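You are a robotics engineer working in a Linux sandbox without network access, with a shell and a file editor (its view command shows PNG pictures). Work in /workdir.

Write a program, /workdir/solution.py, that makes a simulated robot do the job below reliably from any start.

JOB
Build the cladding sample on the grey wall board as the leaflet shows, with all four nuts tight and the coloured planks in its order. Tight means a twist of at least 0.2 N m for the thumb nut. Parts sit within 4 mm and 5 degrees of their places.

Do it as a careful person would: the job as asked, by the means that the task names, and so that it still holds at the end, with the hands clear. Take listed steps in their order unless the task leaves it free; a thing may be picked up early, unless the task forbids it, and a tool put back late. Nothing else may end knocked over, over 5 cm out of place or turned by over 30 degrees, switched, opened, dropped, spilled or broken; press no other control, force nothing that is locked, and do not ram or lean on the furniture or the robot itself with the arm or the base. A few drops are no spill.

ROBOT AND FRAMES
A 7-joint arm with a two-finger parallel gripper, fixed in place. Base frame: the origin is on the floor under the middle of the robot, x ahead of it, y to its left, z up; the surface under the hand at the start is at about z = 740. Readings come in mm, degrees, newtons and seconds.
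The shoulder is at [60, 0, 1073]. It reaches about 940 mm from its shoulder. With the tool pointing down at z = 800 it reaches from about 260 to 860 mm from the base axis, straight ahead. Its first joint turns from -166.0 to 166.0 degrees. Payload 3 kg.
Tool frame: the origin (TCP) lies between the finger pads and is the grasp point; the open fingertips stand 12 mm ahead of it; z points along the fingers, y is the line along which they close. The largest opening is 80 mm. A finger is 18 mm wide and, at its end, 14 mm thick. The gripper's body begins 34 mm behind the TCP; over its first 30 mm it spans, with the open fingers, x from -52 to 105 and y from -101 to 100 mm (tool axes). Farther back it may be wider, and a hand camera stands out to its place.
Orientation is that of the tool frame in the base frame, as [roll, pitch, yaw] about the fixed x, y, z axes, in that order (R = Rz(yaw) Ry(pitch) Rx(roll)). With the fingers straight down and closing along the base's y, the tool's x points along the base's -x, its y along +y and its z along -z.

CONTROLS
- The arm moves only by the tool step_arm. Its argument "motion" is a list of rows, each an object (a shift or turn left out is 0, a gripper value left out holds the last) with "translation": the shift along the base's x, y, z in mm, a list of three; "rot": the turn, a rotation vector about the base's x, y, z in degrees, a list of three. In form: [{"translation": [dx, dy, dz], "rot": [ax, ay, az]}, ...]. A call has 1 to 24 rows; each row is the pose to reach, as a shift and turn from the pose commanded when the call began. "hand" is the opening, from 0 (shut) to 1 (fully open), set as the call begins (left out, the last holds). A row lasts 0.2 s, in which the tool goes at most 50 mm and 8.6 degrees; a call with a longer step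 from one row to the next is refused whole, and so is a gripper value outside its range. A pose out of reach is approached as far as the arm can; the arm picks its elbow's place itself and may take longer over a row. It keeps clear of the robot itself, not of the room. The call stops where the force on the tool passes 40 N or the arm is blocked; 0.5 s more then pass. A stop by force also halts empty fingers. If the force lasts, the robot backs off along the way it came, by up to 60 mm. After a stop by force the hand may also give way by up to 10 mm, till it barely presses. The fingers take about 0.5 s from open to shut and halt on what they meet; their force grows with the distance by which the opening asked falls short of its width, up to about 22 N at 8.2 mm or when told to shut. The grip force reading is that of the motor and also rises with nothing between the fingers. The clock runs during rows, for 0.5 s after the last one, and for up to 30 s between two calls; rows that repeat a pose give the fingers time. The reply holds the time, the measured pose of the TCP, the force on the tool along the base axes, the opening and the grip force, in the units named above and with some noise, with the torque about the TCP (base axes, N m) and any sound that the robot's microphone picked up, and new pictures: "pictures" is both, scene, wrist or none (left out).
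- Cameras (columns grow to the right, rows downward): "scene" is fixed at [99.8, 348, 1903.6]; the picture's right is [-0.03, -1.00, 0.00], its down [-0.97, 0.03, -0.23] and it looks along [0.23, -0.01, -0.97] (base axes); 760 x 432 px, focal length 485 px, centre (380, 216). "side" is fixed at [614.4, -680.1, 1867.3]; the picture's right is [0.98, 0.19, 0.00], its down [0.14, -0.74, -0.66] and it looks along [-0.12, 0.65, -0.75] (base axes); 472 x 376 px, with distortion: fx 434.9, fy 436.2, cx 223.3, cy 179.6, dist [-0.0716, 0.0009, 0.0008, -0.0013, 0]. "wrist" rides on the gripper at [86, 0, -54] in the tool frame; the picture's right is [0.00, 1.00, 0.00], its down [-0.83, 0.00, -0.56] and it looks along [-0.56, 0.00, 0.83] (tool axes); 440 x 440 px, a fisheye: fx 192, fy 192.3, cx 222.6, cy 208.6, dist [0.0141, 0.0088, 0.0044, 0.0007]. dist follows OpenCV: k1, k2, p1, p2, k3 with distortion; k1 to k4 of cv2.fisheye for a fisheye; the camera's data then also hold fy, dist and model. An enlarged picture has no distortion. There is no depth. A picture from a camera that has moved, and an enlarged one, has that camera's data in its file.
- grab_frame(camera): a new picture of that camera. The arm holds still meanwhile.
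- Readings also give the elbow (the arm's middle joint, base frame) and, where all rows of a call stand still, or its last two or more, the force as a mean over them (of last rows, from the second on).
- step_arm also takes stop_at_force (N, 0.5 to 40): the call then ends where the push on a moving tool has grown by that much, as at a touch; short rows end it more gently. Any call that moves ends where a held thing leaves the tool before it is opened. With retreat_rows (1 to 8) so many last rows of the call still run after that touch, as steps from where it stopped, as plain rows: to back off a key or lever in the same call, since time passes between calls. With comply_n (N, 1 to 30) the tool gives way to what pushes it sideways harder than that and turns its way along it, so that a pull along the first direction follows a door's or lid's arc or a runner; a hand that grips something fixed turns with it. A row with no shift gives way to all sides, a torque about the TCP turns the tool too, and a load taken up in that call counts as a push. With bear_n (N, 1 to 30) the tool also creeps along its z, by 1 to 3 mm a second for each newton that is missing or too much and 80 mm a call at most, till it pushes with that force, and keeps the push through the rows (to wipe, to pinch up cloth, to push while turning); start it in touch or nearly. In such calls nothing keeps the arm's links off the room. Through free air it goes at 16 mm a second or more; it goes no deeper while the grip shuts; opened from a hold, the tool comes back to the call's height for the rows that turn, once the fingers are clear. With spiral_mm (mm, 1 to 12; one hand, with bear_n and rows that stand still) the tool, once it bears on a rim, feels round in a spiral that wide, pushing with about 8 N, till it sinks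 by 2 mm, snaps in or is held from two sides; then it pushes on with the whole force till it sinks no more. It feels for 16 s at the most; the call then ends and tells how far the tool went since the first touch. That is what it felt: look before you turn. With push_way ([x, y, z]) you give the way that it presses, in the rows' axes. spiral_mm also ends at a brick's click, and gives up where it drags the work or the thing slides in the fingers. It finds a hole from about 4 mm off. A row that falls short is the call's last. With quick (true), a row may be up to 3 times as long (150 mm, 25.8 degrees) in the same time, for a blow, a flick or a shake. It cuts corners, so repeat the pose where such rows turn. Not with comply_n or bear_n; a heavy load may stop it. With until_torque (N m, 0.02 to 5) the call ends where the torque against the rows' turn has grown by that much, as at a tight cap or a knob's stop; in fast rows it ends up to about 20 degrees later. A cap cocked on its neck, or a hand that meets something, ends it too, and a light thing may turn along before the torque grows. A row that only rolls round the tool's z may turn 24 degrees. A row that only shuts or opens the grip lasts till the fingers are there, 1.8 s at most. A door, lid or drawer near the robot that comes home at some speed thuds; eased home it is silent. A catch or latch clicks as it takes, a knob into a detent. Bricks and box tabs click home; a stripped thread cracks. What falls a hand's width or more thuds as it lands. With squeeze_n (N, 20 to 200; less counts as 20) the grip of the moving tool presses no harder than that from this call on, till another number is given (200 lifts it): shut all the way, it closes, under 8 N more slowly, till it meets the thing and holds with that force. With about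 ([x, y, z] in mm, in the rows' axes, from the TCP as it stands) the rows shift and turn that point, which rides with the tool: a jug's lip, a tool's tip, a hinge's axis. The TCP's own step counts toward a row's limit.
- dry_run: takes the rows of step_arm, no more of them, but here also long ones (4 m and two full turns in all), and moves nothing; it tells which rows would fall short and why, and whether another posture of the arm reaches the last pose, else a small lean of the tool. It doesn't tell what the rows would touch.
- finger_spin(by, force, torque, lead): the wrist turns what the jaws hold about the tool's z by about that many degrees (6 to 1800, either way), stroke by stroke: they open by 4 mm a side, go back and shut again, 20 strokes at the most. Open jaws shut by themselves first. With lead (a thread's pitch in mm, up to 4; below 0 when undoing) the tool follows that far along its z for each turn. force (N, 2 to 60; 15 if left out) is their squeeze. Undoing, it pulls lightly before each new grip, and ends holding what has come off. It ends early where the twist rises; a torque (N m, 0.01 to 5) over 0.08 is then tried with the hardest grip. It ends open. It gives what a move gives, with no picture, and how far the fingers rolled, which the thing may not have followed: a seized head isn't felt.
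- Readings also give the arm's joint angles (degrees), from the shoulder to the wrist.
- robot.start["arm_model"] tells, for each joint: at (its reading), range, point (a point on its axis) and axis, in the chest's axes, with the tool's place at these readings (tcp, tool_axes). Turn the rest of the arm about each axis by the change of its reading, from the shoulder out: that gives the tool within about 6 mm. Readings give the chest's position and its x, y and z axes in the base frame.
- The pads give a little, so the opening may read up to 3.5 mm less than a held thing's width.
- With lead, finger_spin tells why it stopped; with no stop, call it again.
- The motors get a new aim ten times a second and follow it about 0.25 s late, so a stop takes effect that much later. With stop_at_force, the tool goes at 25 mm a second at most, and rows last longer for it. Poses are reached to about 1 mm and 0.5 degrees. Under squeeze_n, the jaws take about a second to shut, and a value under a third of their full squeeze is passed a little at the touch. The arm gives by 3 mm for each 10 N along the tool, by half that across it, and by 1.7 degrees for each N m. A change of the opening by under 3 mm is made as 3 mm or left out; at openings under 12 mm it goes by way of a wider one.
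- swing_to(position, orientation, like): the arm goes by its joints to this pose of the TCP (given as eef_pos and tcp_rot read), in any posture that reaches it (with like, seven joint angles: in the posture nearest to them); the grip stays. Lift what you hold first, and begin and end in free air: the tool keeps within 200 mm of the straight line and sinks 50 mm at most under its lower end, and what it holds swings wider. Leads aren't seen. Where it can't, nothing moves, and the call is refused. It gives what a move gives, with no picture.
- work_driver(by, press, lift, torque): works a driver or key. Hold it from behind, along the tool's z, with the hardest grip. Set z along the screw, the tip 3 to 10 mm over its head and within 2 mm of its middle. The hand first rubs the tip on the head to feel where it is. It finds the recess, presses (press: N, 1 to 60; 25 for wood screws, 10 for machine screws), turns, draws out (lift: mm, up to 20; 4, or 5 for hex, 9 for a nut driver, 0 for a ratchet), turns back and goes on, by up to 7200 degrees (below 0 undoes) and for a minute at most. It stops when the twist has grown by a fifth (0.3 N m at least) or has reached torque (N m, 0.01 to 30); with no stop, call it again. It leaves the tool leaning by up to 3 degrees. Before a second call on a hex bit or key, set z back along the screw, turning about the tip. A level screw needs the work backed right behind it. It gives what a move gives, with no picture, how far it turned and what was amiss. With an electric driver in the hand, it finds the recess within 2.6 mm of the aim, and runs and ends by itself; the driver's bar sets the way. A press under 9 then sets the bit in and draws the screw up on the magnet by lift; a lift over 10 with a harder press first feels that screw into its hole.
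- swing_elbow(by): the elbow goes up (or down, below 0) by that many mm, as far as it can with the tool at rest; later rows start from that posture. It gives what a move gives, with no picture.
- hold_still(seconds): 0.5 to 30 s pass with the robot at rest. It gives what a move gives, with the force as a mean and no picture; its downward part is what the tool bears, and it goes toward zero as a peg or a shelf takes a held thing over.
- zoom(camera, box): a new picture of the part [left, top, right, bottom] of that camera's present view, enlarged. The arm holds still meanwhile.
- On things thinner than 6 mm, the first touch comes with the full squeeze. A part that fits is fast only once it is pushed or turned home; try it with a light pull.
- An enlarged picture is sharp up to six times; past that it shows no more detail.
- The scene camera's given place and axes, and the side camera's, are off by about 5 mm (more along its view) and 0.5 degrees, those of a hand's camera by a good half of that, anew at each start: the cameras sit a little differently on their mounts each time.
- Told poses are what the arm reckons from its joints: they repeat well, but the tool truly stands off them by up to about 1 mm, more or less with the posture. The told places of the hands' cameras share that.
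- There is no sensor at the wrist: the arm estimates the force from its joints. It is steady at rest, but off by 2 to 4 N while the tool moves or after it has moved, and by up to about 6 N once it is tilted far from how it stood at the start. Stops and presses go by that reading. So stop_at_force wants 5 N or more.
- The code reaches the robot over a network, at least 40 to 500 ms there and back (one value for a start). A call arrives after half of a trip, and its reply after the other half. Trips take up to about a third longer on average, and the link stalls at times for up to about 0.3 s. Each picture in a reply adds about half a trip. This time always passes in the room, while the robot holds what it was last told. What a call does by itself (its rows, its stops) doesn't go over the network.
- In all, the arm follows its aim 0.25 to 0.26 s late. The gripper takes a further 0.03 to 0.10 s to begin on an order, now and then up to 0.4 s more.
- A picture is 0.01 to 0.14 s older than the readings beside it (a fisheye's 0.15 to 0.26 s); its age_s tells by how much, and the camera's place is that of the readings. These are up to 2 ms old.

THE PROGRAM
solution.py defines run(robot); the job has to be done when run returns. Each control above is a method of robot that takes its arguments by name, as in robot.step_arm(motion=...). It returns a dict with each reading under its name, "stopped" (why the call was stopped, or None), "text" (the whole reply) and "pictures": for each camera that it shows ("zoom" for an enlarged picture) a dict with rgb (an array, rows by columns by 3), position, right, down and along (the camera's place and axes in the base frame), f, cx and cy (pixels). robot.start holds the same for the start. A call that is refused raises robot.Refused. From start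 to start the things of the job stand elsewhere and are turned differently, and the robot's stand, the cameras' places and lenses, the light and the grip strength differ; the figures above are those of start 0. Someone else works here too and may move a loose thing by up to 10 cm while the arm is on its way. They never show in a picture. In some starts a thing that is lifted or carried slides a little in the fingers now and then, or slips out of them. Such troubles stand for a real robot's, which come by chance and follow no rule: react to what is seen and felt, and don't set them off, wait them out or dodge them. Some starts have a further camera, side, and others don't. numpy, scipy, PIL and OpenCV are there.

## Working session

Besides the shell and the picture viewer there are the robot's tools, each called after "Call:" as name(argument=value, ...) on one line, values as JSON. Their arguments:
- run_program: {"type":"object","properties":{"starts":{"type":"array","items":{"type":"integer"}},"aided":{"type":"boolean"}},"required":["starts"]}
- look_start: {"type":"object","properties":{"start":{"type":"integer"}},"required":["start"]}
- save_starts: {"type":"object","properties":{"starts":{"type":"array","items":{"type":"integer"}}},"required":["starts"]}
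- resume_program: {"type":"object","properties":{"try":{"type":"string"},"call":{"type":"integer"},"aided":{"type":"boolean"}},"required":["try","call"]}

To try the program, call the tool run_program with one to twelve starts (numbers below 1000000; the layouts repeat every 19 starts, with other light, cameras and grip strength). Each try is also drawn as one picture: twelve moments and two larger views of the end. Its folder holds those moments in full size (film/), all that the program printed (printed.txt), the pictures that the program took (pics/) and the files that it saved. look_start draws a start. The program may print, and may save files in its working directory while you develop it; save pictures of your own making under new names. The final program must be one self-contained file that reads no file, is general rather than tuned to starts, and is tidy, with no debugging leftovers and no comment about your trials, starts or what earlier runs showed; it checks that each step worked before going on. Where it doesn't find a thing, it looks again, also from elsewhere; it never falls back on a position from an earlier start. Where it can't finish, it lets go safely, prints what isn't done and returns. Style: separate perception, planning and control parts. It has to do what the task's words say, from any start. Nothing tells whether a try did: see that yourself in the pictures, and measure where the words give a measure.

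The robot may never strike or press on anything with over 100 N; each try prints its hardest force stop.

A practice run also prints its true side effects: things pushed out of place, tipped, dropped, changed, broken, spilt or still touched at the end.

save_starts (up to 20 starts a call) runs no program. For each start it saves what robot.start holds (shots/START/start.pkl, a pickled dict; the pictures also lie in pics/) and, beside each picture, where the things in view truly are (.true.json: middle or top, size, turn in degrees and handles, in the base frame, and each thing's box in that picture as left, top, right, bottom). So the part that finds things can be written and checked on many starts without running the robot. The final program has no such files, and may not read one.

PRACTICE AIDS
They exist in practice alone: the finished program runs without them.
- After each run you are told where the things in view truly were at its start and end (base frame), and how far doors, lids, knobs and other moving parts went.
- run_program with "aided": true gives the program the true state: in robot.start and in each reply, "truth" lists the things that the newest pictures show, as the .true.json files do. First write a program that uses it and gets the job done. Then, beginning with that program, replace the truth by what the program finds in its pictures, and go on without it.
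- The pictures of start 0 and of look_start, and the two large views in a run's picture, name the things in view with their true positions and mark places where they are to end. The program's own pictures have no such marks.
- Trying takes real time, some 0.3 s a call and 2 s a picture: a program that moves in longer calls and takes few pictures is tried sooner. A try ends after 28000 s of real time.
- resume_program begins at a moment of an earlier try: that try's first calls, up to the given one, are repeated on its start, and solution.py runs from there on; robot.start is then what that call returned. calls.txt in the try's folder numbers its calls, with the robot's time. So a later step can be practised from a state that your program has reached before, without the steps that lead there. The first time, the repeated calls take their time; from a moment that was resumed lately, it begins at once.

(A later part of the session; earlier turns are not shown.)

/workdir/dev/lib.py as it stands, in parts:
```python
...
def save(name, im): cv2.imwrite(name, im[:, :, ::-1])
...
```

```bash
cd /workdir; cat src/60_handling.py
```

```text
# ======================================================================================
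# Control: taking parts, seating them, and screwing nuts down
# ======================================================================================

HOVER = 70.0
TOUCH, GENTLE_TOUCH = 10.0, 7.0


class Handler:
    """Carries out planned moves, checking each stage of them."""

    def __init__(self, scout):
        self.scout, self.arm, self.bench = scout, scout.arm, scout.bench

    def hover_over(self, grip):
        hand = Hand(grip.width + 2 * grip.play)
        ready = shift(*grip.standoff) @ grip.tool
        self.scout.go(clear_above(ready, hand, self.bench.obstacles(), HOVER - 25.0), hand.opening)

    def rise(self, least=HOVER):
        """Goes straight up until there is room all round."""
        arm = self.arm
        least = min(least, HIGHEST - arm.aim[2, 3])
        target = clear_above(arm.aim, arm.hand, self.bench.obstacles(), least)
        caught = arm.feel(raised(arm.aim, min(least, 12.0)), 2 * TOUCH)
        if caught and arm.held:
            part = arm.held_at(arm.pose)
            self.let_go()
            raise Mislaid(f'the {part.kind.name} cannot be lifted', part)
        if caught or arm.travel([target], 20.0):
            raise Setback('the hand is caught')

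    def grasp(self, part, grip):
        """Closes the fingers on a part that the hand hovers over."""
        arm, kind = self.arm, part.kind
        ready, width = shift(*grip.standoff) @ grip.tool, grip.width - kind.give
        self._come_down(ready, 0.0)
        if not arm.feel(grip.tool, TOUCH) or distance(arm.pose, grip.tool) < 2.5:
            arm.set_opening(width if kind.give else 0.0)
            widest = width + (3.0 if part.stands else 8.0)
            if arm.bears_on(max(width - 4.5, 0.3 * width)) and arm.width < widest:
                self.bench.loose.remove(part)
                arm.held = Part(kind, grip.held)
                return
            arm.set_opening(grip.width + 2 * grip.play)
        arm.feel(ready, 2 * TOUCH)
        raise Mislaid(f'the fingers did not get hold of the {kind.name}', part)

    def take(self, move):
        arm = self.arm
        self.grasp(move.part, move.grip)
        if not move.part.stands:
            slide = plan_way_out(arm.hand, arm.aim, self.bench.obstacles())
            arm.travel([raised(arm.aim, 3.0)])
            arm.feel(shift(*slide) @ arm.aim, TOUCH)
        self.rise(25.0)

    def drag(self, drag):
        arm, part, tool = self.arm, drag.part, drag.grip.tool
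        self._come_down(tool, 15.0)
        if not arm.feel(raised(tool, -8.0), GENTLE_TOUCH, 2.0) or distance(arm.pose, tool) > 5.0:
            raise Mislaid(f'the fingers did not find the top of the {part.kind.name}', part)
        start = arm.pose
        arm.follow([arm.aim] * 3 + along(arm.aim, drag.slide, 21), bear_n=9.0, push_way=[0.0, 0.0, -1.0])
        part.pose = shift(*(arm.pose - start)[:2, 3]) @ part.pose
        if not part.stands:
            raise Mislaid(f'the {part.kind.name} was tipped over', part)
        self.rise()
        self.scout.inspect(part)

    def set_down(self, target):
        """Puts the held part on the table, or as near to that as the hand can come."""
        arm, kind = self.arm, self.arm.held.kind
        self._carry_over(target, 25.0)
        view = arm.look(transform(arm.pose @ arm.held.pose, kind.shape.corners))
        fit = locate_in_hand(view, arm.held, arm.width)
        if fit.support > LEAST_SUPPORT:
            arm.held.pose = fit.pose
        tool = target @ inverse(arm.held.pose)
        if strain([tool])[0] < 1.0 and Hand(arm.width).gap([tool], self.bench.obstacles()) > 1.0:
            arm.travel([raised(tool, 20.0)], 10.0)
        lowest = min(transform(arm.aim @ arm.held.pose, kind.shape.skin)[:, 2].min(),
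                     Hand(arm.width + 9.0).lowest(arm.aim) + 1.0)
        arm.feel(raised(arm.aim, TABLE_Z - lowest - 2.0), GENTLE_TOUCH, 3.0)
        part = arm.held_at(arm.pose)
        part.pose = plainest(kind, part.pose)
        self.let_go()
        if abs(arm.aim[2, 1]) > 0.05 or not part.stands:
            arm.feel(arm.aim @ shift(z=-30.0), 2 * TOUCH)
            raise Mislaid(f'the {kind.name} was left to settle', part)
        self.bench.loose.append(part)
        self.rise()
        if not self.scout.inspect(part):
            raise Mislaid(f'the {kind.name} does not stand where it was put', part)

    def put_aside(self):
        """Sets the held part down on the nearest free spot."""
        arm = self.arm
        self.rise(25.0)
        part, grip = arm.held_at(arm.aim), Grip(arm.aim, arm.held.pose, arm.width, 4.5, 0.0)
        move = plan_laying(self.bench, part, [grip], self.bench.obstacles())
        if move is None:
            raise Unfinished(f'there is no room to set the {part.kind.name} down')
        self.set_down(move.target)

    def let_go(self):
        arm = self.arm
        width = arm.width + 1.0 + arm.held.kind.give
        play = room_for(arm.pose, width, self.bench.obstacles(), 4.5)[0]
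        arm.set_opening(width + 2 * play)

    def seat(self, seat):
        """Lowers the held part onto its seat, which is given in the board's frame."""
        arm, kind = self.arm, self.arm.held.kind
        for searching in (False, False, True, False, True, True):
            self._carry_over(self.bench.board @ seat, kind.entry + 20.0)
            goal = self._sight(seat)
            self._come_down(goal, kind.entry + 4.0)
            arm.feel(raised(goal, -2.0), GENTLE_TOUCH, 2.0)
            if searching and arm.pose[2, 3] > goal[2, 3] + 2.5:
                arm.search_hole()
            if arm.pose[2, 3] < goal[2, 3] + 2.5:
                return
            arm.travel([raised(goal, kind.entry + 8.0)], 8.0)
        raise Setback(f'the {kind.name} does not go onto its seat')

    def check_seated(self, part, seat):
        """Checks from above that the fitted part lies on its seat."""
        fit, = self.scout.measure_on_board([part], (3.0, 3.0, 0.0, 0.0, 0.0, 3.0))
        if fit.support < 0.58 or not lies_on(Part(part.kind, fit.pose), seat):
            raise Setback(f'the {part.kind.name} does not lie on its seat')
        part.pose = flat(*fit.pose[:2, 3], seat[2, 3], bearing(fit.pose[:3, 0]))

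    def square_up(self, bracket, seat):
        """A bracket has some play on its seat, and more at its pin than the rail allows for.
        Pinches the pin to its place until it is there."""
        arm, bench = self.arm, self.bench
        for _ in range(5):
            fit, = self.scout.measure_on_board([bracket], (1.0, 1.0, 0.0, 0.0, 0.0, 2.0))
            bracket.pose = fit.pose
            if abs(transform(inverse(seat) @ bracket.pose, BRACKET_PIN)[0]) < 0.45:
                return
            tool = pin_pinch(bench.board @ seat, arm.aim)
            arm.set_opening(16.0)
            self._come_down(tool, 12.0)
            arm.feel(tool, GENTLE_TOUCH, 3.0)
            arm.settle(tool)
            arm.set_opening(0.0)
            arm.set_opening(16.0)
            self.rise(55.0)

    def _carry_over(self, target, height):
        arm = self.arm
        tool = target @ inverse(arm.held.pose)
        self.scout.go(clear_above(tool, arm.hand, self.bench.obstacles(), height))

    def _sight(self, seat):
        """The tool's pose that puts the held part on the seat, from one view of them both."""
        arm, held = self.arm, self.arm.held
        view = self.scout.look_at_seat(held.kind, seat)
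        fit = locate_in_hand(view, held, arm.width)
        if fit.support < LEAST_SUPPORT:
            raise Setback(f'the {held.kind.name} cannot be made out between the fingers')
        held.pose = fit.pose
        board = self.scout.sight_board(view, [(view.tool @ held.pose, held.kind.shape.hull)])
        goal = board @ seat @ inverse(held.pose)
        if strain([goal])[0] > 1.0 or Hand(arm.width).gap(way_down(goal), self.bench.obstacles()) < 0.0:
            raise Setback(f'the {held.kind.name} has slid too far between the fingers')
        return goal

    def _come_down(self, tool, height):
        """Comes to so high over the tool pose from straight above, and trims the aim there."""
        arm = self.arm
        above = raised(tool, arm.aim[2, 3] - tool[2, 3])
        poses = between(arm.aim, above, 5.0) + between(above, raised(tool, height), 5.0)
        if arm.follow(poses, stop_at_force=TOUCH) and arm.feel(poses[-1], TOUCH):
            raise Setback('the hand struck something on its way down')
        arm.trim()


class NutDriver:
    """Screws a nut down its stud with the fingers, stroke by stroke."""

    GRIP_HEIGHT = 22.0
    TIGHT = 0.2

    def __init__(self, scout, stud, obstacles):
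        self.scout, self.arm, self.bench = scout, scout.arm, scout.bench
        self.nut = Part(NUTS, stud.copy())
        self.axis = (self.bench.board @ stud)[:3, 3]
        lowest = transform(self.bench.board, (*stud[:2, 3], NUT_SEAT_Z + self.GRIP_HEIGHT))
        yaws = plan_strokes(lowest, obstacles)
        if yaws is None or yaws[0] - yaws[1] < 40.0:
            raise Setback('there is no room to turn the nut')
        self.first, self.last = yaws

    def starting_seat(self):
        """The nut's pose on top of the stud with the hand at the start of a stroke."""
        held = tool_pose(self.axis, self.first) @ self.arm.held.pose
        return inverse(self.bench.board) @ flat(*self.axis, bearing(held[:3, 0]))

    def starting_grip(self, nut):
        """The grip, at the start of a stroke, on a nut that is on the stud already."""
        tool = tool_pose(nut.pose[:3, 3] + self.GRIP_HEIGHT * UP, self.first)
        return Grip(tool, inverse(tool) @ nut.pose, NUT_OPENING - 5.0, 2.5, 0.0)

    def start(self):
        """Turns the held nut onto the thread while bearing on it, unless it is well on already."""
        arm = self.arm
        middle = arm.held_at(arm.aim).pose[:3, 3]
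        if middle[2] > self.axis[2] - 4.0:
            turns = np.linspace(0.0, self.last - self.first, int((self.first - self.last) / TURN_PER_ROW) + 2)
            arm.follow([about(middle, turn('z', angle)) @ arm.aim for angle in turns], bear_n=6.0)
        self.nut.pose[2, 3] += min(0.0, middle[2] - self.axis[2])
        self.axis = arm.held_at(arm.pose).pose[:3, 3]
        arm.set_opening(NUT_OPENING)
        arm.trim()

    def run_down(self):
        """Spins the nut until it is nearly on the bracket."""
        per_stroke = STUD_PITCH * (self.first - self.last) / 360.0
        stalls = 0
        while stalls < 3:
            before = self.nut.pose[2, 3]
            left = self._measure() - NUT_SEAT_Z
            if left < 0.6 + per_stroke:
                return
            stalls += self.nut.pose[2, 3] > before - 0.3
            for _ in range(min(6, int((left - 0.6) / per_stroke))):
                self._swing(self.first, NUT_OPENING)
                self.axis[2] -= per_stroke
                self._swing(self.last, 0.0)
            self.arm.set_opening(NUT_OPENING)
        raise Setback('the nut does not run down its stud')

    def tighten(self):
        """Turns the nut until it is found to bear the twist asked, then nips it up a little more."""
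        for _ in range(int(1500.0 / (self.first - self.last)) + 4):
            if self._stands_firm(self.TIGHT + 0.02) and self._bears(self.TIGHT):
                self._stands_firm(self.TIGHT + 0.15)
                return
        raise Setback('the nut does not get tight')

    def _stands_firm(self, torque):
        """One slow stroke. Gives whether it seemed to meet this torque, and ended there."""
        arm = self.arm
        self._swing(self.first, NUT_OPENING)
        arm.set_opening(0.0)
        stopped = arm.move(tool_pose(self._grip_point(), self.last), until_torque=torque)
        arm.set_opening(NUT_OPENING)
        return bool(stopped)

    def _bears(self, torque):
        """Whether the nut bears this torque. The reading drifts while the arm moves, so the hand
        creeps round until it climbs steeply, and the torque is what goes as the jaws open there."""
        arm, readings = self.arm, []
        self._swing(self.first, NUT_OPENING)
        for yaw in np.arange(self.first, max(self.last, self.first - 70.0), -2.5):
            if not readings:
                arm.set_opening(0.0)
            arm.follow([tool_pose(self._grip_point(), yaw)])
            readings.append(arm.torque)
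            if readings[-1] - min(readings[-5:]) > 1.35 * torque:
                arm.set_opening(NUT_OPENING)
                if readings[-1] - arm.torque >= torque:
                    return True
                readings = []
        arm.set_opening(NUT_OPENING)
        return False

    def _grip_point(self):
        return self.axis + self.GRIP_HEIGHT * UP

    def _swing(self, yaw, opening):
        """Gives the fingers time to open or shut, then turns the hand quickly to the yaw."""
        arm = self.arm
        now = wrap(tool_yaw(arm.aim), (self.first + self.last) / 2)
        yaws = np.linspace(now, yaw, int(abs(yaw - now) / 20.0) + 2)[1:]
        poses = [arm.aim] * 2 + [tool_pose(self._grip_point(), angle) for angle in yaws]
        if arm.follow(poses + poses[-1:], opening, quick=True):
            arm.set_opening(NUT_OPENING)
            raise Setback('the hand was stopped while turning the nut')

    def _measure(self):
        """The nut's height over the board."""
        fit, = self.scout.measure_on_board([self.nut], (0.3, 0.3, 4.0, 0.0, 0.0, 0.0))
        if fit.support < LEAST_SUPPORT:
            raise Setback('the nut is not on its stud')
        self.nut.pose[2, 3] = fit.pose[2, 3]
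        self.axis[2] = (self.bench.board @ self.nut.pose)[2, 3]
        return fit.pose[2, 3]
```

```bash
cd /workdir; cat src/50_survey.py
```

```text
# ======================================================================================
# Control: getting about, and looking the bench over
# ======================================================================================

# Twist of the hand, its height, and how far the camera stands back from the board's middle.
CALIBRATION_STANCES = [(-90, 960, 30), (-45, 900, 60), (0, 980, 60), (0, 880, 90), (45, 900, 60),
                       (90, 960, 30), (160, 950, -60)]
# Spots over the table (see Table.spot), and the hand's turn from looking toward the back.
LOOKOUTS = [(-0.56, -0.25, 0), (0.56, -0.25, 0), (0.0, -0.45, 0), (0.5, 0.2, -45), (-0.5, 0.2, 45),
            (-0.6, -0.6, 60), (0.6, -0.6, -60), (0.0, -0.2, 180)]
# Twists of the hand for seeing a thing from all sides.
ROUND_TWISTS = (-70.0, 10.0, 90.0, 150.0)
LEAST_SUPPORT = 0.42
NEAR_LEVEL = (4.0, 4.0, 0.5, 0.0, 0.0, 1.0)


class Unfinished(Exception):
    """The job cannot go on."""


class Scout:
    """Takes the hand about without touching anything, and keeps the bench's model up to date."""

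    def __init__(self, arm):
        self.arm = arm
        self.bench = None

    def go(self, target, opening=None):
        """Goes round all that is known to be in the way. An empty hand takes the given opening."""
        arm, bench = self.arm, self.bench
        opening = None if arm.held else opening
        hand = Hand(max(arm.width, opening or 0.0), arm.held)
        corners = plan_route(arm.aim, target, hand, bench.obstacles(), bench.hub)
        if corners is None:
            raise Setback('there is no clear way for the hand')
        stopped = arm.travel(corners, 30.0 if arm.held else 42.0, opening=opening)
        if stopped or distance(arm.pose, target) > 6.0 or angle_between(arm.pose, target) > 3.0:
            raise Setback(f'the hand did not get there ({stopped or "out of reach"})')
        arm.ease()

    def go_near(self, pose, opening=FULL_OPENING):
        hand = Hand(opening, self.arm.held)
        self.go(vantage(pose, hand, self.bench.obstacles(), self.bench.hub), opening)

    def withdraw(self):
        """Takes the hand high over the table, and unwinds the arm there if it needs that."""
        arm, hub = self.arm, self.bench.hub
        pose = tool_pose((*hub[:2], HIGHEST - 50.0), bearing(hub - SHOULDER))
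        try:
            self.go_near(pose)
        finally:
            if arm.is_contorted and arm.pose[2, 3] > TABLE_Z + 220.0:
                arm.swing_to(arm.aim)

    def lookout(self, x, y, turned):
        table = self.bench.table
        self.go_near(tool_pose(table.spot(x, y, 300.0), bearing(table.pose[:3, 1]) + turned))
        return self.arm.look()

    def open_up(self):
        """Finds the table, the board and the leaflet, calibrates the hand's camera, and finds
        the parts. Gives the order of the planks."""
        views = [self._face_table()]
        self._find_board_and_leaflet(views)
        correction = self._calibrate()
        for view in views:
            view.camera = view.camera @ correction
        order = self._read_leaflet()
        self._measure_table(views)
        for view in views:
            self.bench.take_in(view)
        self.search(LOOKOUTS[2:])
        return order

    def search(self, lookouts=LOOKOUTS, kinds=KIT):
        """Looks from one place after another until no part of these kinds is missing."""
        for spot in lookouts:
            if set(kinds) & set(self.bench.missing()):
                self.bench.take_in(self.lookout(*spot))

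    def _face_table(self):
        """Brings the hand high over the table's middle, shifting it before turning it, as a
        wall may be near. Gives the picture from there."""
        arm = self.arm
        arm.travel([raised(arm.aim, HIGHEST - arm.aim[2, 3])], opening=FULL_OPENING)
        views = [arm.look()]
        for _ in range(3):
            table = find_table(views)
            if table is None:
                raise Unfinished('the table is not in view')
            self.bench = Bench(table)
            hub = tool_pose((*self.bench.hub[:2], HIGHEST), bearing(self.bench.hub - SHOULDER))
            if distance(arm.aim, hub) < 60.0 and angle_between(arm.aim, hub) < 10.0:
                break
            arm.travel([moved_to(arm.aim, hub[:3, 3]), hub])
            arm.ease()
            views.append(arm.look())
        return views[-1]

    def _find_board_and_leaflet(self, views):
        """Looks beyond the table's edges too, as large things may hide where it goes on."""
        bench = self.bench
        for spot in LOOKOUTS[2:] + LOOKOUTS[:2]:
            region = Table(bench.table.pose, bench.table.half + 400.0)
            if bench.board is None:
                boards = find_parts(Overhead(views[-1]), region, [WALL_BOARD])
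                bench.board = self._facing_robot(boards[0].pose) if boards else None
            if bench.leaflet is None:
                bench.leaflet = find_leaflet(Overhead(views[-1], bench.screens(), radius=600.0), region)
            if bench.board is not None and bench.leaflet is not None:
                bench.table = find_table(views, bench.footprints())
                return
            views.append(self.lookout(*spot))
            bench.table = find_table(views) or bench.table
        raise Unfinished('the board or the leaflet was not found')

    def _measure_table(self, views):
        """Looks at both ends of the table, and again farther out if it proves longer."""
        bench = self.bench
        for _ in range(3):
            views += [self.lookout(*spot) for spot in LOOKOUTS[:2]]
            before, bench.table = bench.table, find_table(views, bench.footprints())
            if bench.table.half[0] < before.half[0] + 80.0:
                break
        bench.table.walls = [(0, 1)] + [(side, 0) for side in (-1, 1)
                                        if not is_open_side(views, bench.table, side)]

    def _facing_robot(self, board):
        """The board is the same either way round; its x is taken to run to the robot's right."""
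        rightward = board[:3, 0] @ self.bench.table.pose[:3, 0] > 0
        return board if rightward else board @ turn('z', 180.0)

    def _calibrate(self):
        arm, bench = self.arm, self.bench
        for _ in range(3):
            middle = bench.board[:3, 3]
            away, views = bearing(middle - SHOULDER), []
            for twist, height, back in CALIBRATION_STANCES:
                spot = middle + (86.0 - back) * direction(away + twist) - 30.0 * direction(away)
                self.go_near(tool_pose((*spot[:2], height), away + twist))
                views.append(arm.look(transform(bench.board, BOARD.corners)))
            correction, board = calibrate_camera(views, bench.board)
            if min(fit_pose([view], BOARD, board, (0, 0, 0, 0, 0, 0.01)).support for view in views) > 0.55:
                break
            self.relocate_board()
        else:
            raise Unfinished("the hand's camera could not be calibrated")
        bench.board = board
        arm.correct_camera(correction)
        for back in (130.0, 80.0, 180.0):
            spot = middle - back * direction(away)
            self.go_near(tool_pose((*spot[:2], TABLE_Z + 110.0), away), 40.0)
            fit = locate_fingers(arm.look(transform(arm.pose, FingerMarks(arm.width).points)), arm.width)
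            if fit.support > 0.75:
                arm.correct_fingers(fit.pose)
                break
        return correction

    def _read_leaflet(self):
        bench = self.bench
        for back, aside in ((230.0, 0.0), (190.0, 100.0), (260.0, -60.0)):
            foot = bench.leaflet @ inverse(LEAFLET_LEAN)
            self.go_near(foot @ tool_pose((aside, -back + 70.0, 230.0), 90.0, -12.0))
            sheet = block_corners((-230, 230, -10, 200, 0, 0))
            view = self.arm.look(transform(bench.leaflet, sheet))
            aligned = align_leaflet(view, bench.leaflet)
            slip = (inverse(bench.leaflet) @ aligned)[0, 3]
            fit = fit_pose([view], LEAFLET, bench.leaflet @ shift(x=slip), slack=3.0)
            order = read_order(view, align_leaflet(view, fit.pose))
            if order:
                bench.leaflet = fit.pose
                return order
        raise Unfinished('the order of the planks could not be read from the leaflet')

    def relocate_board(self):
        """Finds the board again, with all that is on it, in case it has been moved."""
        bench, assembly = self.bench, self.bench.assembly()
        for spot in LOOKOUTS[2:]:
            view = self.lookout(*spot)
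            rough = locate_near(view, assembly, bench.board, 120.0, 30.0)
            guesses = bench.board, locate_near(view, assembly, rough, 20.0, 6.0)
            stayed, moved = (fit_pose([view], assembly, guess, slack=3.0) for guess in guesses)
            if moved.support > max(0.5, stayed.support + 0.1):
                bench.board = moved.pose
            if max(stayed.support, moved.support) > 0.5:
                return
        raise Unfinished('the board was lost from view')

    def look_round(self, point):
        """Whole and enlarged pictures of what lies about this point, from several sides."""
        arm, pairs = self.arm, []
        away = bearing(point - SHOULDER)
        for twist in sorted(ROUND_TWISTS, key=lambda angle: abs(angle - twist_of(arm.aim))):
            spot = point + 10.0 * direction(away + twist)
            self.go_near(tool_pose((*spot[:2], point[2] + 190.0), away + twist))
            pairs.append((arm.look(), arm.look(point + block_corners((-85, 85, -85, 85, 10, 50)))))
        return pairs

    def find_near(self, kind, point):
        """Looks for a part that lies any way near this point. Gives whether it was found."""
        bench, radius = self.bench, kind.shape.radius
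        for least in (0.8, 0.6):
            point = np.r_[point[:2], TABLE_Z]
            pairs = self.look_round(point)
            part = find_fallen(pairs, bench.table, kind, point, radius + 100.0, bench.things())
            if part is None or part.match < 0.45:
                break
            if part.match > least:
                bench.loose.append(part)
                for whole, _ in pairs[::2]:
                    bench.take_in(whole)
                return True
            point = part.middle
        return False

    def hunt(self, kind):
        """Looks for a part that lies any way: where one was last seen, and wherever its paint shows."""
        tried, known = [], len(self.bench.of_kind(kind))
        for place in self._likely_places(kind):
            if len(self.bench.of_kind(kind)) > known:
                return
            if all(np.linalg.norm((place - other)[:2]) > 55.0 for other in tried):
                if self.find_near(kind, place):
                    return
                tried.append(place)
            if len(tried) > 14:
                break
        raise Unfinished(f'a {kind.name} cannot be found')

    def _likely_places(self, kind):
        bench = self.bench
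        lost = [part.middle for part in bench.mislaid + bench.vanished[::-1] if part.kind is kind]
        yield from lost[:1]
        for spot in LOOKOUTS:
            view = self.lookout(*spot)
            bench.take_in(view)
            solids = [(pose, shape.hull) for pose, shape in bench.things()]
            places = unexplained_paint(view, bench.table, kind, solids)
            yield from sorted(places, key=lambda place: np.linalg.norm(place - (lost or [bench.hub])[0]))[:3]
        yield from transform(bench.board, [(i * 80.0, j * 65.0, 0.0) for i, j in CORNERS])
        yield from lost[1:]

    def inspect(self, part):
        """Looks closely at a loose part under the hand, and at its neighbours. Gives the part
        as it now lies, or None if it is not there. An upturned nut half fits an upright one."""
        arm, bench = self.arm, self.bench
        if part.stands:
            bench.take_in(arm.look())
            part = next((other for other in bench.of_kind(part.kind)
                         if other.stands and np.linalg.norm(other.middle - part.middle) < 25.0), None)
        if part is None:
            return None
        view = arm.look(transform(part.pose, part.kind.shape.corners), border=14.0)
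        screens = bench.screens() + [other.solid for other in bench.loose if other is not part]
        if part.stands:
            fit = refine(view, part.kind, part.pose, 6.0, screens)
        else:
            fit = fit_pose([view], part.kind.shape, part.pose, (2, 2, 0, 0, 0, 2), screens=screens, slack=2.5)
        if fit.support < (0.65 if part.kind is NUTS and part.stands else LEAST_SUPPORT):
            raise Mislaid(f'the {part.kind.name} does not lie as it seemed to', part)
        part.pose, part.detail = fit.pose, view.scale(part.middle)
        return part

    def sight_board(self, view, screens):
        """The board's pose as this view shows it, with the error that the arm has here."""
        bench, assembly = self.bench, self.bench.assembly()
        fit = fit_pose([view], assembly, bench.board, NEAR_LEVEL, screens=screens)
        if fit.support < 0.6:
            guess = locate_near(view, assembly, bench.board, 16.0, 5.0, screens)
            other = fit_pose([view], assembly, guess, NEAR_LEVEL, screens=screens, slack=2.5)
            fit = other if other.support > fit.support + 0.05 else fit
        if fit.support < LEAST_SUPPORT:
            raise Setback('the board is not where it was')
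        bench.board = raised(fit.pose, TABLE_Z + BOARD_THICKNESS - fit.pose[2, 3])
        return fit.pose

    def look_at_seat(self, kind, seat):
        """A close view of a seat on the board, and of the part in the hand."""
        arm = self.arm
        corners = kind.shape.corners
        around = transform(self.bench.board @ seat, np.vstack([corners, grid(45.0, 45.0)]))
        held = transform(arm.pose @ arm.held.pose, corners) if arm.held else around
        return arm.look(np.vstack([around, held]))

    def measure_on_board(self, parts, freedom):
        """Fits of the parts (posed in the board's frame, the first one under the hand) to a close
        view, given in the board's frame."""
        bench = self.bench
        view = self.look_at_seat(parts[0].kind, parts[0].pose)
        solids = {part: (bench.board @ part.pose, part.kind.shape.hull) for part in parts + bench.fitted}
        board = self.sight_board(view, [solids[part] for part in parts if part not in bench.fitted])
        fits = [fit_pose([view], part.kind.shape, board @ part.pose, freedom, board, slack=2.5,
                         screens=[solid for other, solid in solids.items() if other is not part])
                for part in parts]
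        return [fit._replace(pose=inverse(board) @ fit.pose) for fit in fits]
```

```bash
cd /workdir; ls runs/045_start109/pics | sed -n '230,330p' | tr '\n' ' '
```

```text
1202_zoom.png 1204_wrist.json 1204_wrist.png 1208_wrist.json 1208_wrist.png 1209_zoom.json 1209_zoom.png 1214_wrist.json 1214_wrist.png 1215_zoom.json 1215_zoom.png 1219_wrist.json 1219_wrist.png 1220_zoom.json 1220_zoom.png 1226_wrist.json 1226_wrist.png 1227_zoom.json 1227_zoom.png 1229_wrist.json 1229_wrist.png 122_wrist.json 122_wrist.png 1231_wrist.json 1231_wrist.png 1232_zoom.json 1232_zoom.png 1234_wrist.json 1234_wrist.png 1235_zoom.json 1235_zoom.png 1239_wrist.json 1239_wrist.png 123_zoom.json 123_zoom.png 1240_zoom.json 1240_zoom.png 1246_wrist.json 1246_wrist.png 1247_zoom.json 1247_zoom.png 1251_wrist.json 1251_wrist.png 1254_wrist.json 1254_wrist.png 1261_wrist.json 1261_wrist.png 1262_zoom.json 1262_zoom.png 1269_wrist.json 1269_wrist.png 1270_zoom.json 1270_zoom.png 1275_wrist.json 1275_wrist.png 1276_zoom.json 1276_zoom.png 1281_wrist.json 1281_wrist.png 1282_zoom.json 1282_zoom.png 1286_wrist.json 1286_wrist.png 1291_wrist.json 1291_wrist.png 1294_wrist.json 1294_wrist.png 1297_wrist.json 1297_wrist.png 1300_wrist.json 1300_wrist.png 1302_wrist.json 1302_wrist.png 1304_wrist.json 1304_wrist.png 1307_wrist.json 1307_wrist.png 1311_wrist.json 1311_wrist.png 1314_wrist.json 1314_wrist.png 1316_wrist.json 1316_wrist.png 1317_zoom.json 1317_zoom.png 1319_wrist.json 1319_wrist.png 1320_zoom.json 1320_zoom.png 1322_wrist.json 1322_wrist.png 1323_zoom.json 1323_zoom.png 1326_wrist.json 1326_wrist.png 1327_zoom.json 1327_zoom.png 1332_wrist.json 1332_wrist.png 1335_wrist.json 1335_wrist.png 
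```

```bash
cd /workdir; python3 - <<'E'
import glob,re
from PIL import Image, ImageDraw
fs=sorted(glob.glob('runs/045_start109/pics/*_zoom.png'),key=lambda f:int(re.findall(r'(\d+)_zoom',f)[0]))
fs=[f for f in fs if 255<=int(re.findall(r'(\d+)_zoom',f)[0])<=392]
print(len(fs))
W=260
sheet=Image.new('RGB',(W*6,W*((len(fs)+5)//6)))
for i,f in enumerate(fs):
    im=Image.open(f).convert('RGB'); im.thumbnail((W,W)); d=ImageDraw.Draw(im); d.text((3,3),f.split('/')[-1],fill=(255,255,0))
    sheet.paste(im,((i%6)*W,(i//6)*W))
sheet.save('/tmp/s109.png')
E
```

```text
26
```

View /tmp/s109.png

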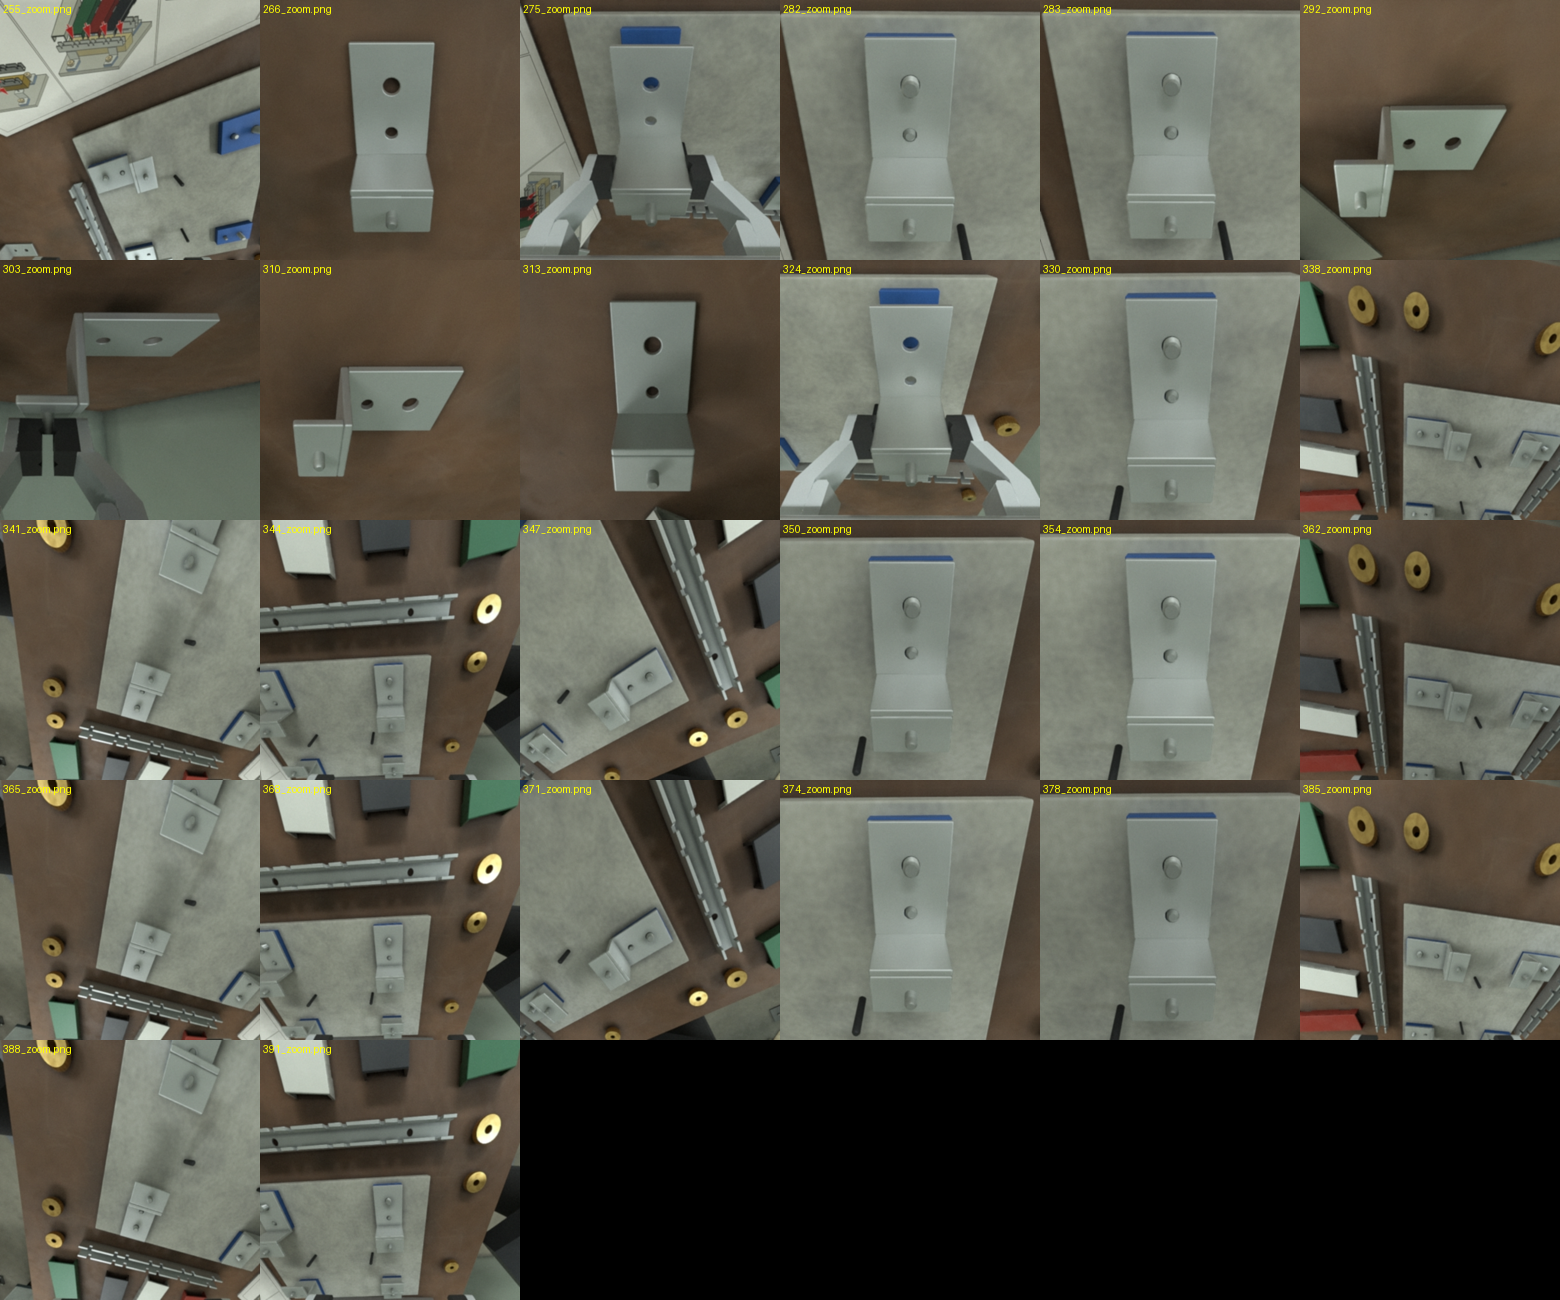

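```bash
cd /workdir; cat src/20_views.py
```

```text
# ======================================================================================
# Perception: pictures, and fitting a shape's edges to them
# ======================================================================================

EDGE_BINS = 8


def edge_bins(normals):
    return np.round(bearing(normals) / 180.0 * EDGE_BINS).astype(int) % EDGE_BINS


def told_camera(picture):
    """The camera's pose as the robot tells it."""
    axes = np.column_stack([picture['right'], picture['down'], picture['along']])
    left, _, right = np.linalg.svd(axes)
    pose = shift(*picture['position'])
    pose[:3, :3] = left @ right
    return pose


class Lens:
    """Maps points in a camera's frame to pixels."""

    def __init__(self, picture):
        self.focal = np.array([picture['f'], picture.get('fy', picture['f'])], float)
        self.centre = np.array([picture['cx'], picture['cy']], float) - 0.5
        self.dist = picture.get('dist')
        self.fisheye = picture.get('model') == 'fisheye'
        self.size = np.array(picture['rgb'].shape[1::-1])

    def pixels(self, points):
        side, depth = points[..., :2], points[..., 2:]
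        if self.fisheye:
            radius = np.maximum(np.linalg.norm(side, axis=-1, keepdims=True), 1e-9)
            angle = np.arctan2(radius, depth)
            side = side / radius * angle * np.polyval([*self.dist[::-1], 1.0], angle ** 2)
        else:
            side = side / np.maximum(depth, 1e-3)
            if self.dist is not None:
                square = np.minimum((side ** 2).sum(-1, keepdims=True), 2.0)
                side = side * (1.0 + self.dist[0] * square + self.dist[1] * square ** 2)
        return self.centre + self.focal * side

    def rays(self, pixels):
        """Directions in the camera's frame for pixels of a fisheye."""
        side = (pixels - self.centre) / self.focal
        angle = bent = np.minimum(np.linalg.norm(side, axis=-1, keepdims=True), 1.25)
        for _ in range(4):
            angle = bent / np.polyval([*self.dist[::-1], 1.0], angle ** 2)
        return np.concatenate([unit(side) * np.sin(angle), np.cos(angle)], axis=-1)

    def covers(self, pixels, border=0.0):
        inside = ((pixels >= border) & (pixels <= self.size - 1 - border)).all(-1)
        if self.fisheye:
            inside &= np.linalg.norm(pixels - self.centre, axis=-1) < 0.48 * self.size[0] - border
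        return inside


class View:
    """A picture with its camera's pose. Screens are (pose, blocks) that hide what is behind."""

    def __init__(self, picture, camera, screens=(), tool=None):
        self.rgb = np.asarray(picture['rgb'])
        self.lens = Lens(picture)
        self.camera = camera
        self.screens = list(screens)
        self.tool = tool
        self._responses = {}

    @property
    def eye(self):
        return self.camera[:3, 3]

    def without_screens(self):
        view = copy.copy(self)
        view.screens = []
        return view

    def project(self, points):
        return self.lens.pixels((points - self.eye) @ self.camera[:3, :3])

    def scale(self, point):
        """Pixels per mm at this point, across the line of sight."""
        across = unit(np.cross(point - self.eye, self.camera[:3, 1]))
        return float(np.linalg.norm(self.project(point + across) - self.project(point)))

    def sees(self, points, screens=(), border=3.0):
        seen = self.lens.covers(self.project(points), border)
        for pose, blocks in [*self.screens, *screens]:
            back = inverse(pose)
            seen[seen] = ~blocks_hide(blocks, transform(back, points[seen]),
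                                      transform(back, self.eye), grow=0.3)
        return seen

    def normals(self, points, tangents):
        """Pixels of the edge points, and the edges' normals there."""
        pixels = self.project(points)
        along = unit(self.project(points + 0.05 * tangents) - pixels)
        return pixels, along[:, ::-1] * (-1.0, 1.0)

    @cached_property
    def levels(self):
        return cv2.GaussianBlur(self.rgb.astype(np.float32), (0, 0), 0.7)

    def sample(self, image, pixels):
        pixels = pixels.astype(np.float32)
        return cv2.remap(image, pixels[..., 0], pixels[..., 1], cv2.INTER_LINEAR,
                         borderMode=cv2.BORDER_REPLICATE)

    def at(self, image, points):
        """The image's values at the pixels nearest to the points; zero outside the picture."""
        pixels = np.round(self.project(points)).astype(int)
        inside = ((pixels >= 0) & (pixels < self.lens.size)).all(-1)
        pixels[~inside] = 0
        return image[..., pixels[..., 1], pixels[..., 0]] * inside

    def response(self, reach):
        """For each edge direction, how clearly such an edge lies within reach pixels."""
        if reach not in self._responses:
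            smooth = 90.0 * np.log(cv2.GaussianBlur(self.levels, (0, 0), 0.8) + 25.0)
            gx = cv2.Sobel(smooth, cv2.CV_32F, 1, 0) / 8
            gy = cv2.Sobel(smooth, cv2.CV_32F, 0, 1) / 8
            plain, skew = (gx * gx - gy * gy).sum(2), 2 * (gx * gy).sum(2)
            size = np.hypot(plain, skew) + 1e-6
            strength = size / (size + 9.0)
            kernel = cv2.getStructuringElement(cv2.MORPH_ELLIPSE, (2 * reach + 1,) * 2)
            maps = []
            for angle in np.arange(EDGE_BINS) * 2 * np.pi / EDGE_BINS:
                aligned = np.maximum((plain * np.cos(angle) + skew * np.sin(angle)) / size, 0)
                spread = cv2.dilate((strength * aligned ** 3).astype(np.float32), kernel)
                maps.append(cv2.GaussianBlur(spread, (0, 0), 0.4 + 0.5 * reach))
            self._responses[reach] = np.stack(maps)
        return self._responses[reach]

    def find_edges(self, pixels, normals, reach):
        """For each pixel, the offset along its normal to the best edge, and a weight."""
        steps = np.arange(-reach - 1.0, reach + 1.01, 0.5)
        line = pixels[:, None] + normals[:, None] * steps[:, None]
        along = normals[:, None, ::-1] * (1.0, -1.0)
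        profile = sum(self.sample(self.levels, line + k * along) for k in (-1.5, 0, 1.5)) / 3
        slope = np.linalg.norm(profile[:, 2:] - profile[:, :-2], axis=2)
        slope *= 90.0 / (profile.mean((1, 2))[:, None] + 25.0)
        before, here, after = slope[:, :-2], slope[:, 1:-1], slope[:, 2:]
        steps = steps[2:-2]
        merit = np.where((here >= before) & (here >= after), here, 0.0)
        merit = merit * np.exp(-(steps / reach) ** 2)
        best = np.arange(len(pixels)), merit.argmax(1)
        bend = np.minimum(before[best] - 2 * here[best] + after[best], -1e-6)
        offset = steps[best[1]] + 0.25 * np.clip((before[best] - after[best]) / bend, -2, 2)
        return offset, np.clip((here[best] - 2.0) / 8.0, 0.0, 1.0) * (merit[best] > 0)


Fit = namedtuple('Fit', 'pose support count')
ON_TABLE = (20.0, 20.0, 0.0, 0.0, 0.0, 20.0)


def visible_edges(view, shape, pose, screens=(), most=None):
    """The shape's edge points and tangents (in its own frame) that the view can show."""
    points, tangents = shape.outline(transform(inverse(pose), view.eye))
    seen = view.sees(transform(pose, points), screens)
    points, tangents = points[seen], tangents[seen]
    if most and len(points) > most:
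        chosen = np.linspace(0, len(points) - 1, most).astype(int)
        points, tangents = points[chosen], tangents[chosen]
    return points, tangents


def best_shift(view, shape, poses, shifts, step, screens=()):
    """Tries each pose with each shift (a grid of that step); gives the best score and pose."""
    best = (0.0, poses[0])
    width, height = view.lens.size
    for pose in poses:
        points, tangents = visible_edges(view, shape, pose, screens, most=220)
        if len(points) < 12:
            continue
        points = transform(pose, points)
        bins = edge_bins(view.normals(points, tangents @ pose[:3, :3].T)[1])
        response = view.response(int(np.clip(0.6 * step * view.scale(points.mean(0)), 1, 8)))
        pixels = np.round(view.project(points + shifts[:, None])).astype(int)
        scores = response[bins, np.clip(pixels[..., 1], 0, height - 1),
                          np.clip(pixels[..., 0], 0, width - 1)].mean(1)
        if scores.max() > best[0]:
            best = (float(scores.max()), shift(*shifts[scores.argmax()]) @ pose)
    return best


def grid(span, step, first=(1, 0, 0), second=(0, 1, 0)):
    """Shifts on a square grid spanned by two directions."""
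    values = np.arange(-int(span / step), int(span / step) + 1) * step
    return np.array([a * np.asarray(first) + b * np.asarray(second)
                     for a in values for b in values], float)


def edge_targets(view, shape, pose, reach, screens=()):
    """Pairs the shape's edge points with the edges found near them in the picture."""
    points, tangents = visible_edges(view, shape, pose, screens, most=900)
    if not len(points):
        return points, np.zeros((0, 2)), np.zeros((0, 2)), np.zeros(0)
    pixels, normals = view.normals(transform(pose, points), tangents @ pose[:3, :3].T)
    offsets, weights = view.find_edges(pixels, normals, reach)
    return points, pixels + normals * offsets[:, None], normals, weights


def fit_pose(views, shape, pose, freedom=ON_TABLE, frame=None, screens=(), slack=1.5):
    """Refines a pose that is right to within slack mm. The freedom gives, for the three shifts
    and turns along the frame's axes (the base's if left out), how far each may plausibly go."""
    pivot = moved_to(np.eye(4) if frame is None else frame, transform(pose, shape.middle))
    free = np.flatnonzero(freedom)
    spread = np.array(freedom, float)[free]

    def posed(values):
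        full = np.zeros(6)
        full[free] = values
        return pivot @ nudge(full) @ inverse(pivot) @ pose

    def misses(values, targets):
        placed = posed(values)
        return [((view.project(transform(placed, points)) - pixels) * normals).sum(1)
                for view, (points, pixels, normals, _) in zip(views, targets)]

    def residuals(values, targets):
        weighted = [miss * target[3] for miss, target in zip(misses(values, targets), targets)]
        return np.concatenate(weighted + [values / spread])

    values = np.zeros(len(free))
    widest = np.clip(slack * max(view.scale(pivot[:3, 3]) for view in views), 2.5, 12.0)
    for reach in np.geomspace(widest, 2.5, 4):
        targets = [edge_targets(view, shape, posed(values), reach, screens) for view in views]
        values = least_squares(residuals, values, args=(targets,), loss='cauchy',
                               f_scale=reach / 4, max_nfev=12).x
    near = np.abs(np.concatenate(misses(values, targets))) < 1.5
    weights = np.concatenate([target[3] for target in targets])
    support = float(np.mean(near & (weights > 0.15))) if len(near) else 0.0
    return Fit(posed(values), support, len(near))


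def calibrate_camera(views, board):
    """From views of the board with the hand turned different ways: the correction to the hand
    camera's pose (in its own frame), and the board's pose. The views are corrected too."""
    cameras = [view.camera for view in views]
    spread = np.array([4.0, 4.0, 4.0, 0.6, 0.6, 0.6, 20.0, 20.0, 5.0])

    def apply(values):
        for view, camera in zip(views, cameras):
            view.camera = camera @ nudge(values[:6])
        return board @ flat(values[6], values[7], 0.0, values[8])

    def residuals(values, targets):
        placed = apply(values)
        return np.concatenate([
            ((view.project(transform(placed, points)) - pixels) * normals).sum(1) * weights
            for view, (points, pixels, normals, weights) in zip(views, targets)] + [values / spread])

    values = np.zeros(9)
    for reach in (None, 5.0, 3.0, 2.5):
        placed = apply(values)
        if reach is None:
            guesses = [fit_pose([view], BOARD, locate_near(view, BOARD, placed, 12.0, 2.0)).pose
                       for view in views]
        else:
            guesses = [placed] * len(views)
        targets = [edge_targets(view, BOARD, guess, reach or 2.5)
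                   for view, guess in zip(views, guesses)]
        values = least_squares(residuals, values, args=(targets,), loss='cauchy',
                               f_scale=(reach or 8.0) / 4, max_nfev=30).x
    return nudge(values[:6]), apply(values)


def locate_fingers(view, opening):
    """Where the fingers truly are, as a pose in the frame of the tool as it is told."""
    marks, bare = FingerMarks(opening), view.without_screens()
    shifts = grid(3.6, 0.3, view.tool[:3, 1], view.camera[:3, 1])
    guess = best_shift(bare, marks, [view.tool], shifts, 0.3)[1]
    fit = fit_pose([bare], marks, guess, (2, 2, 1, 0, 0, 1), view.tool, slack=1.0)
    return Fit(inverse(view.tool) @ fit.pose, fit.support, fit.count)


def locate_near(view, shape, pose, span, swing, screens=()):
    """The best match for a shape lying within span mm and swing degrees of the pose."""
    step = max(1.0, span / 8)
    middle = transform(pose, shape.middle)
    count = int(np.ceil(np.radians(swing) * shape.radius / (1.5 * step)))
    poses = [about(middle, turn('z', yaw)) @ pose for yaw in np.linspace(-swing, swing, 2 * count + 1)]
    return best_shift(view, shape, poses, grid(span, step), step, screens)[1]


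def locate_in_hand(view, held, opening):
    """Where the held part sits in the tool frame, after it may have slid or swung between the
    fingers."""
    shape, tool = shape_in_grip(held, opening), view.tool
    swings = np.linspace(-30.0, 30.0, 2 * int(shape.radius / 7.0) + 1)
    poses = [tool @ about(5.0 * UP, turn('y', swing)) @ held.pose for swing in swings]
    slid = best_shift(view, shape, poses, grid(14.0, 2.0, tool[:3, 0], tool[:3, 2]), 2.0)[1]
    fits = [fit_pose([view], shape, guess, (3.0, 0.5, 3.0, 0.0, 5.0, 0.5), tool, slack=2.0)
            for guess in (tool @ held.pose, slid)]
    fit = fits[fits[1].support > fits[0].support + 0.03]
    return fit._replace(pose=inverse(tool) @ fit.pose)
```

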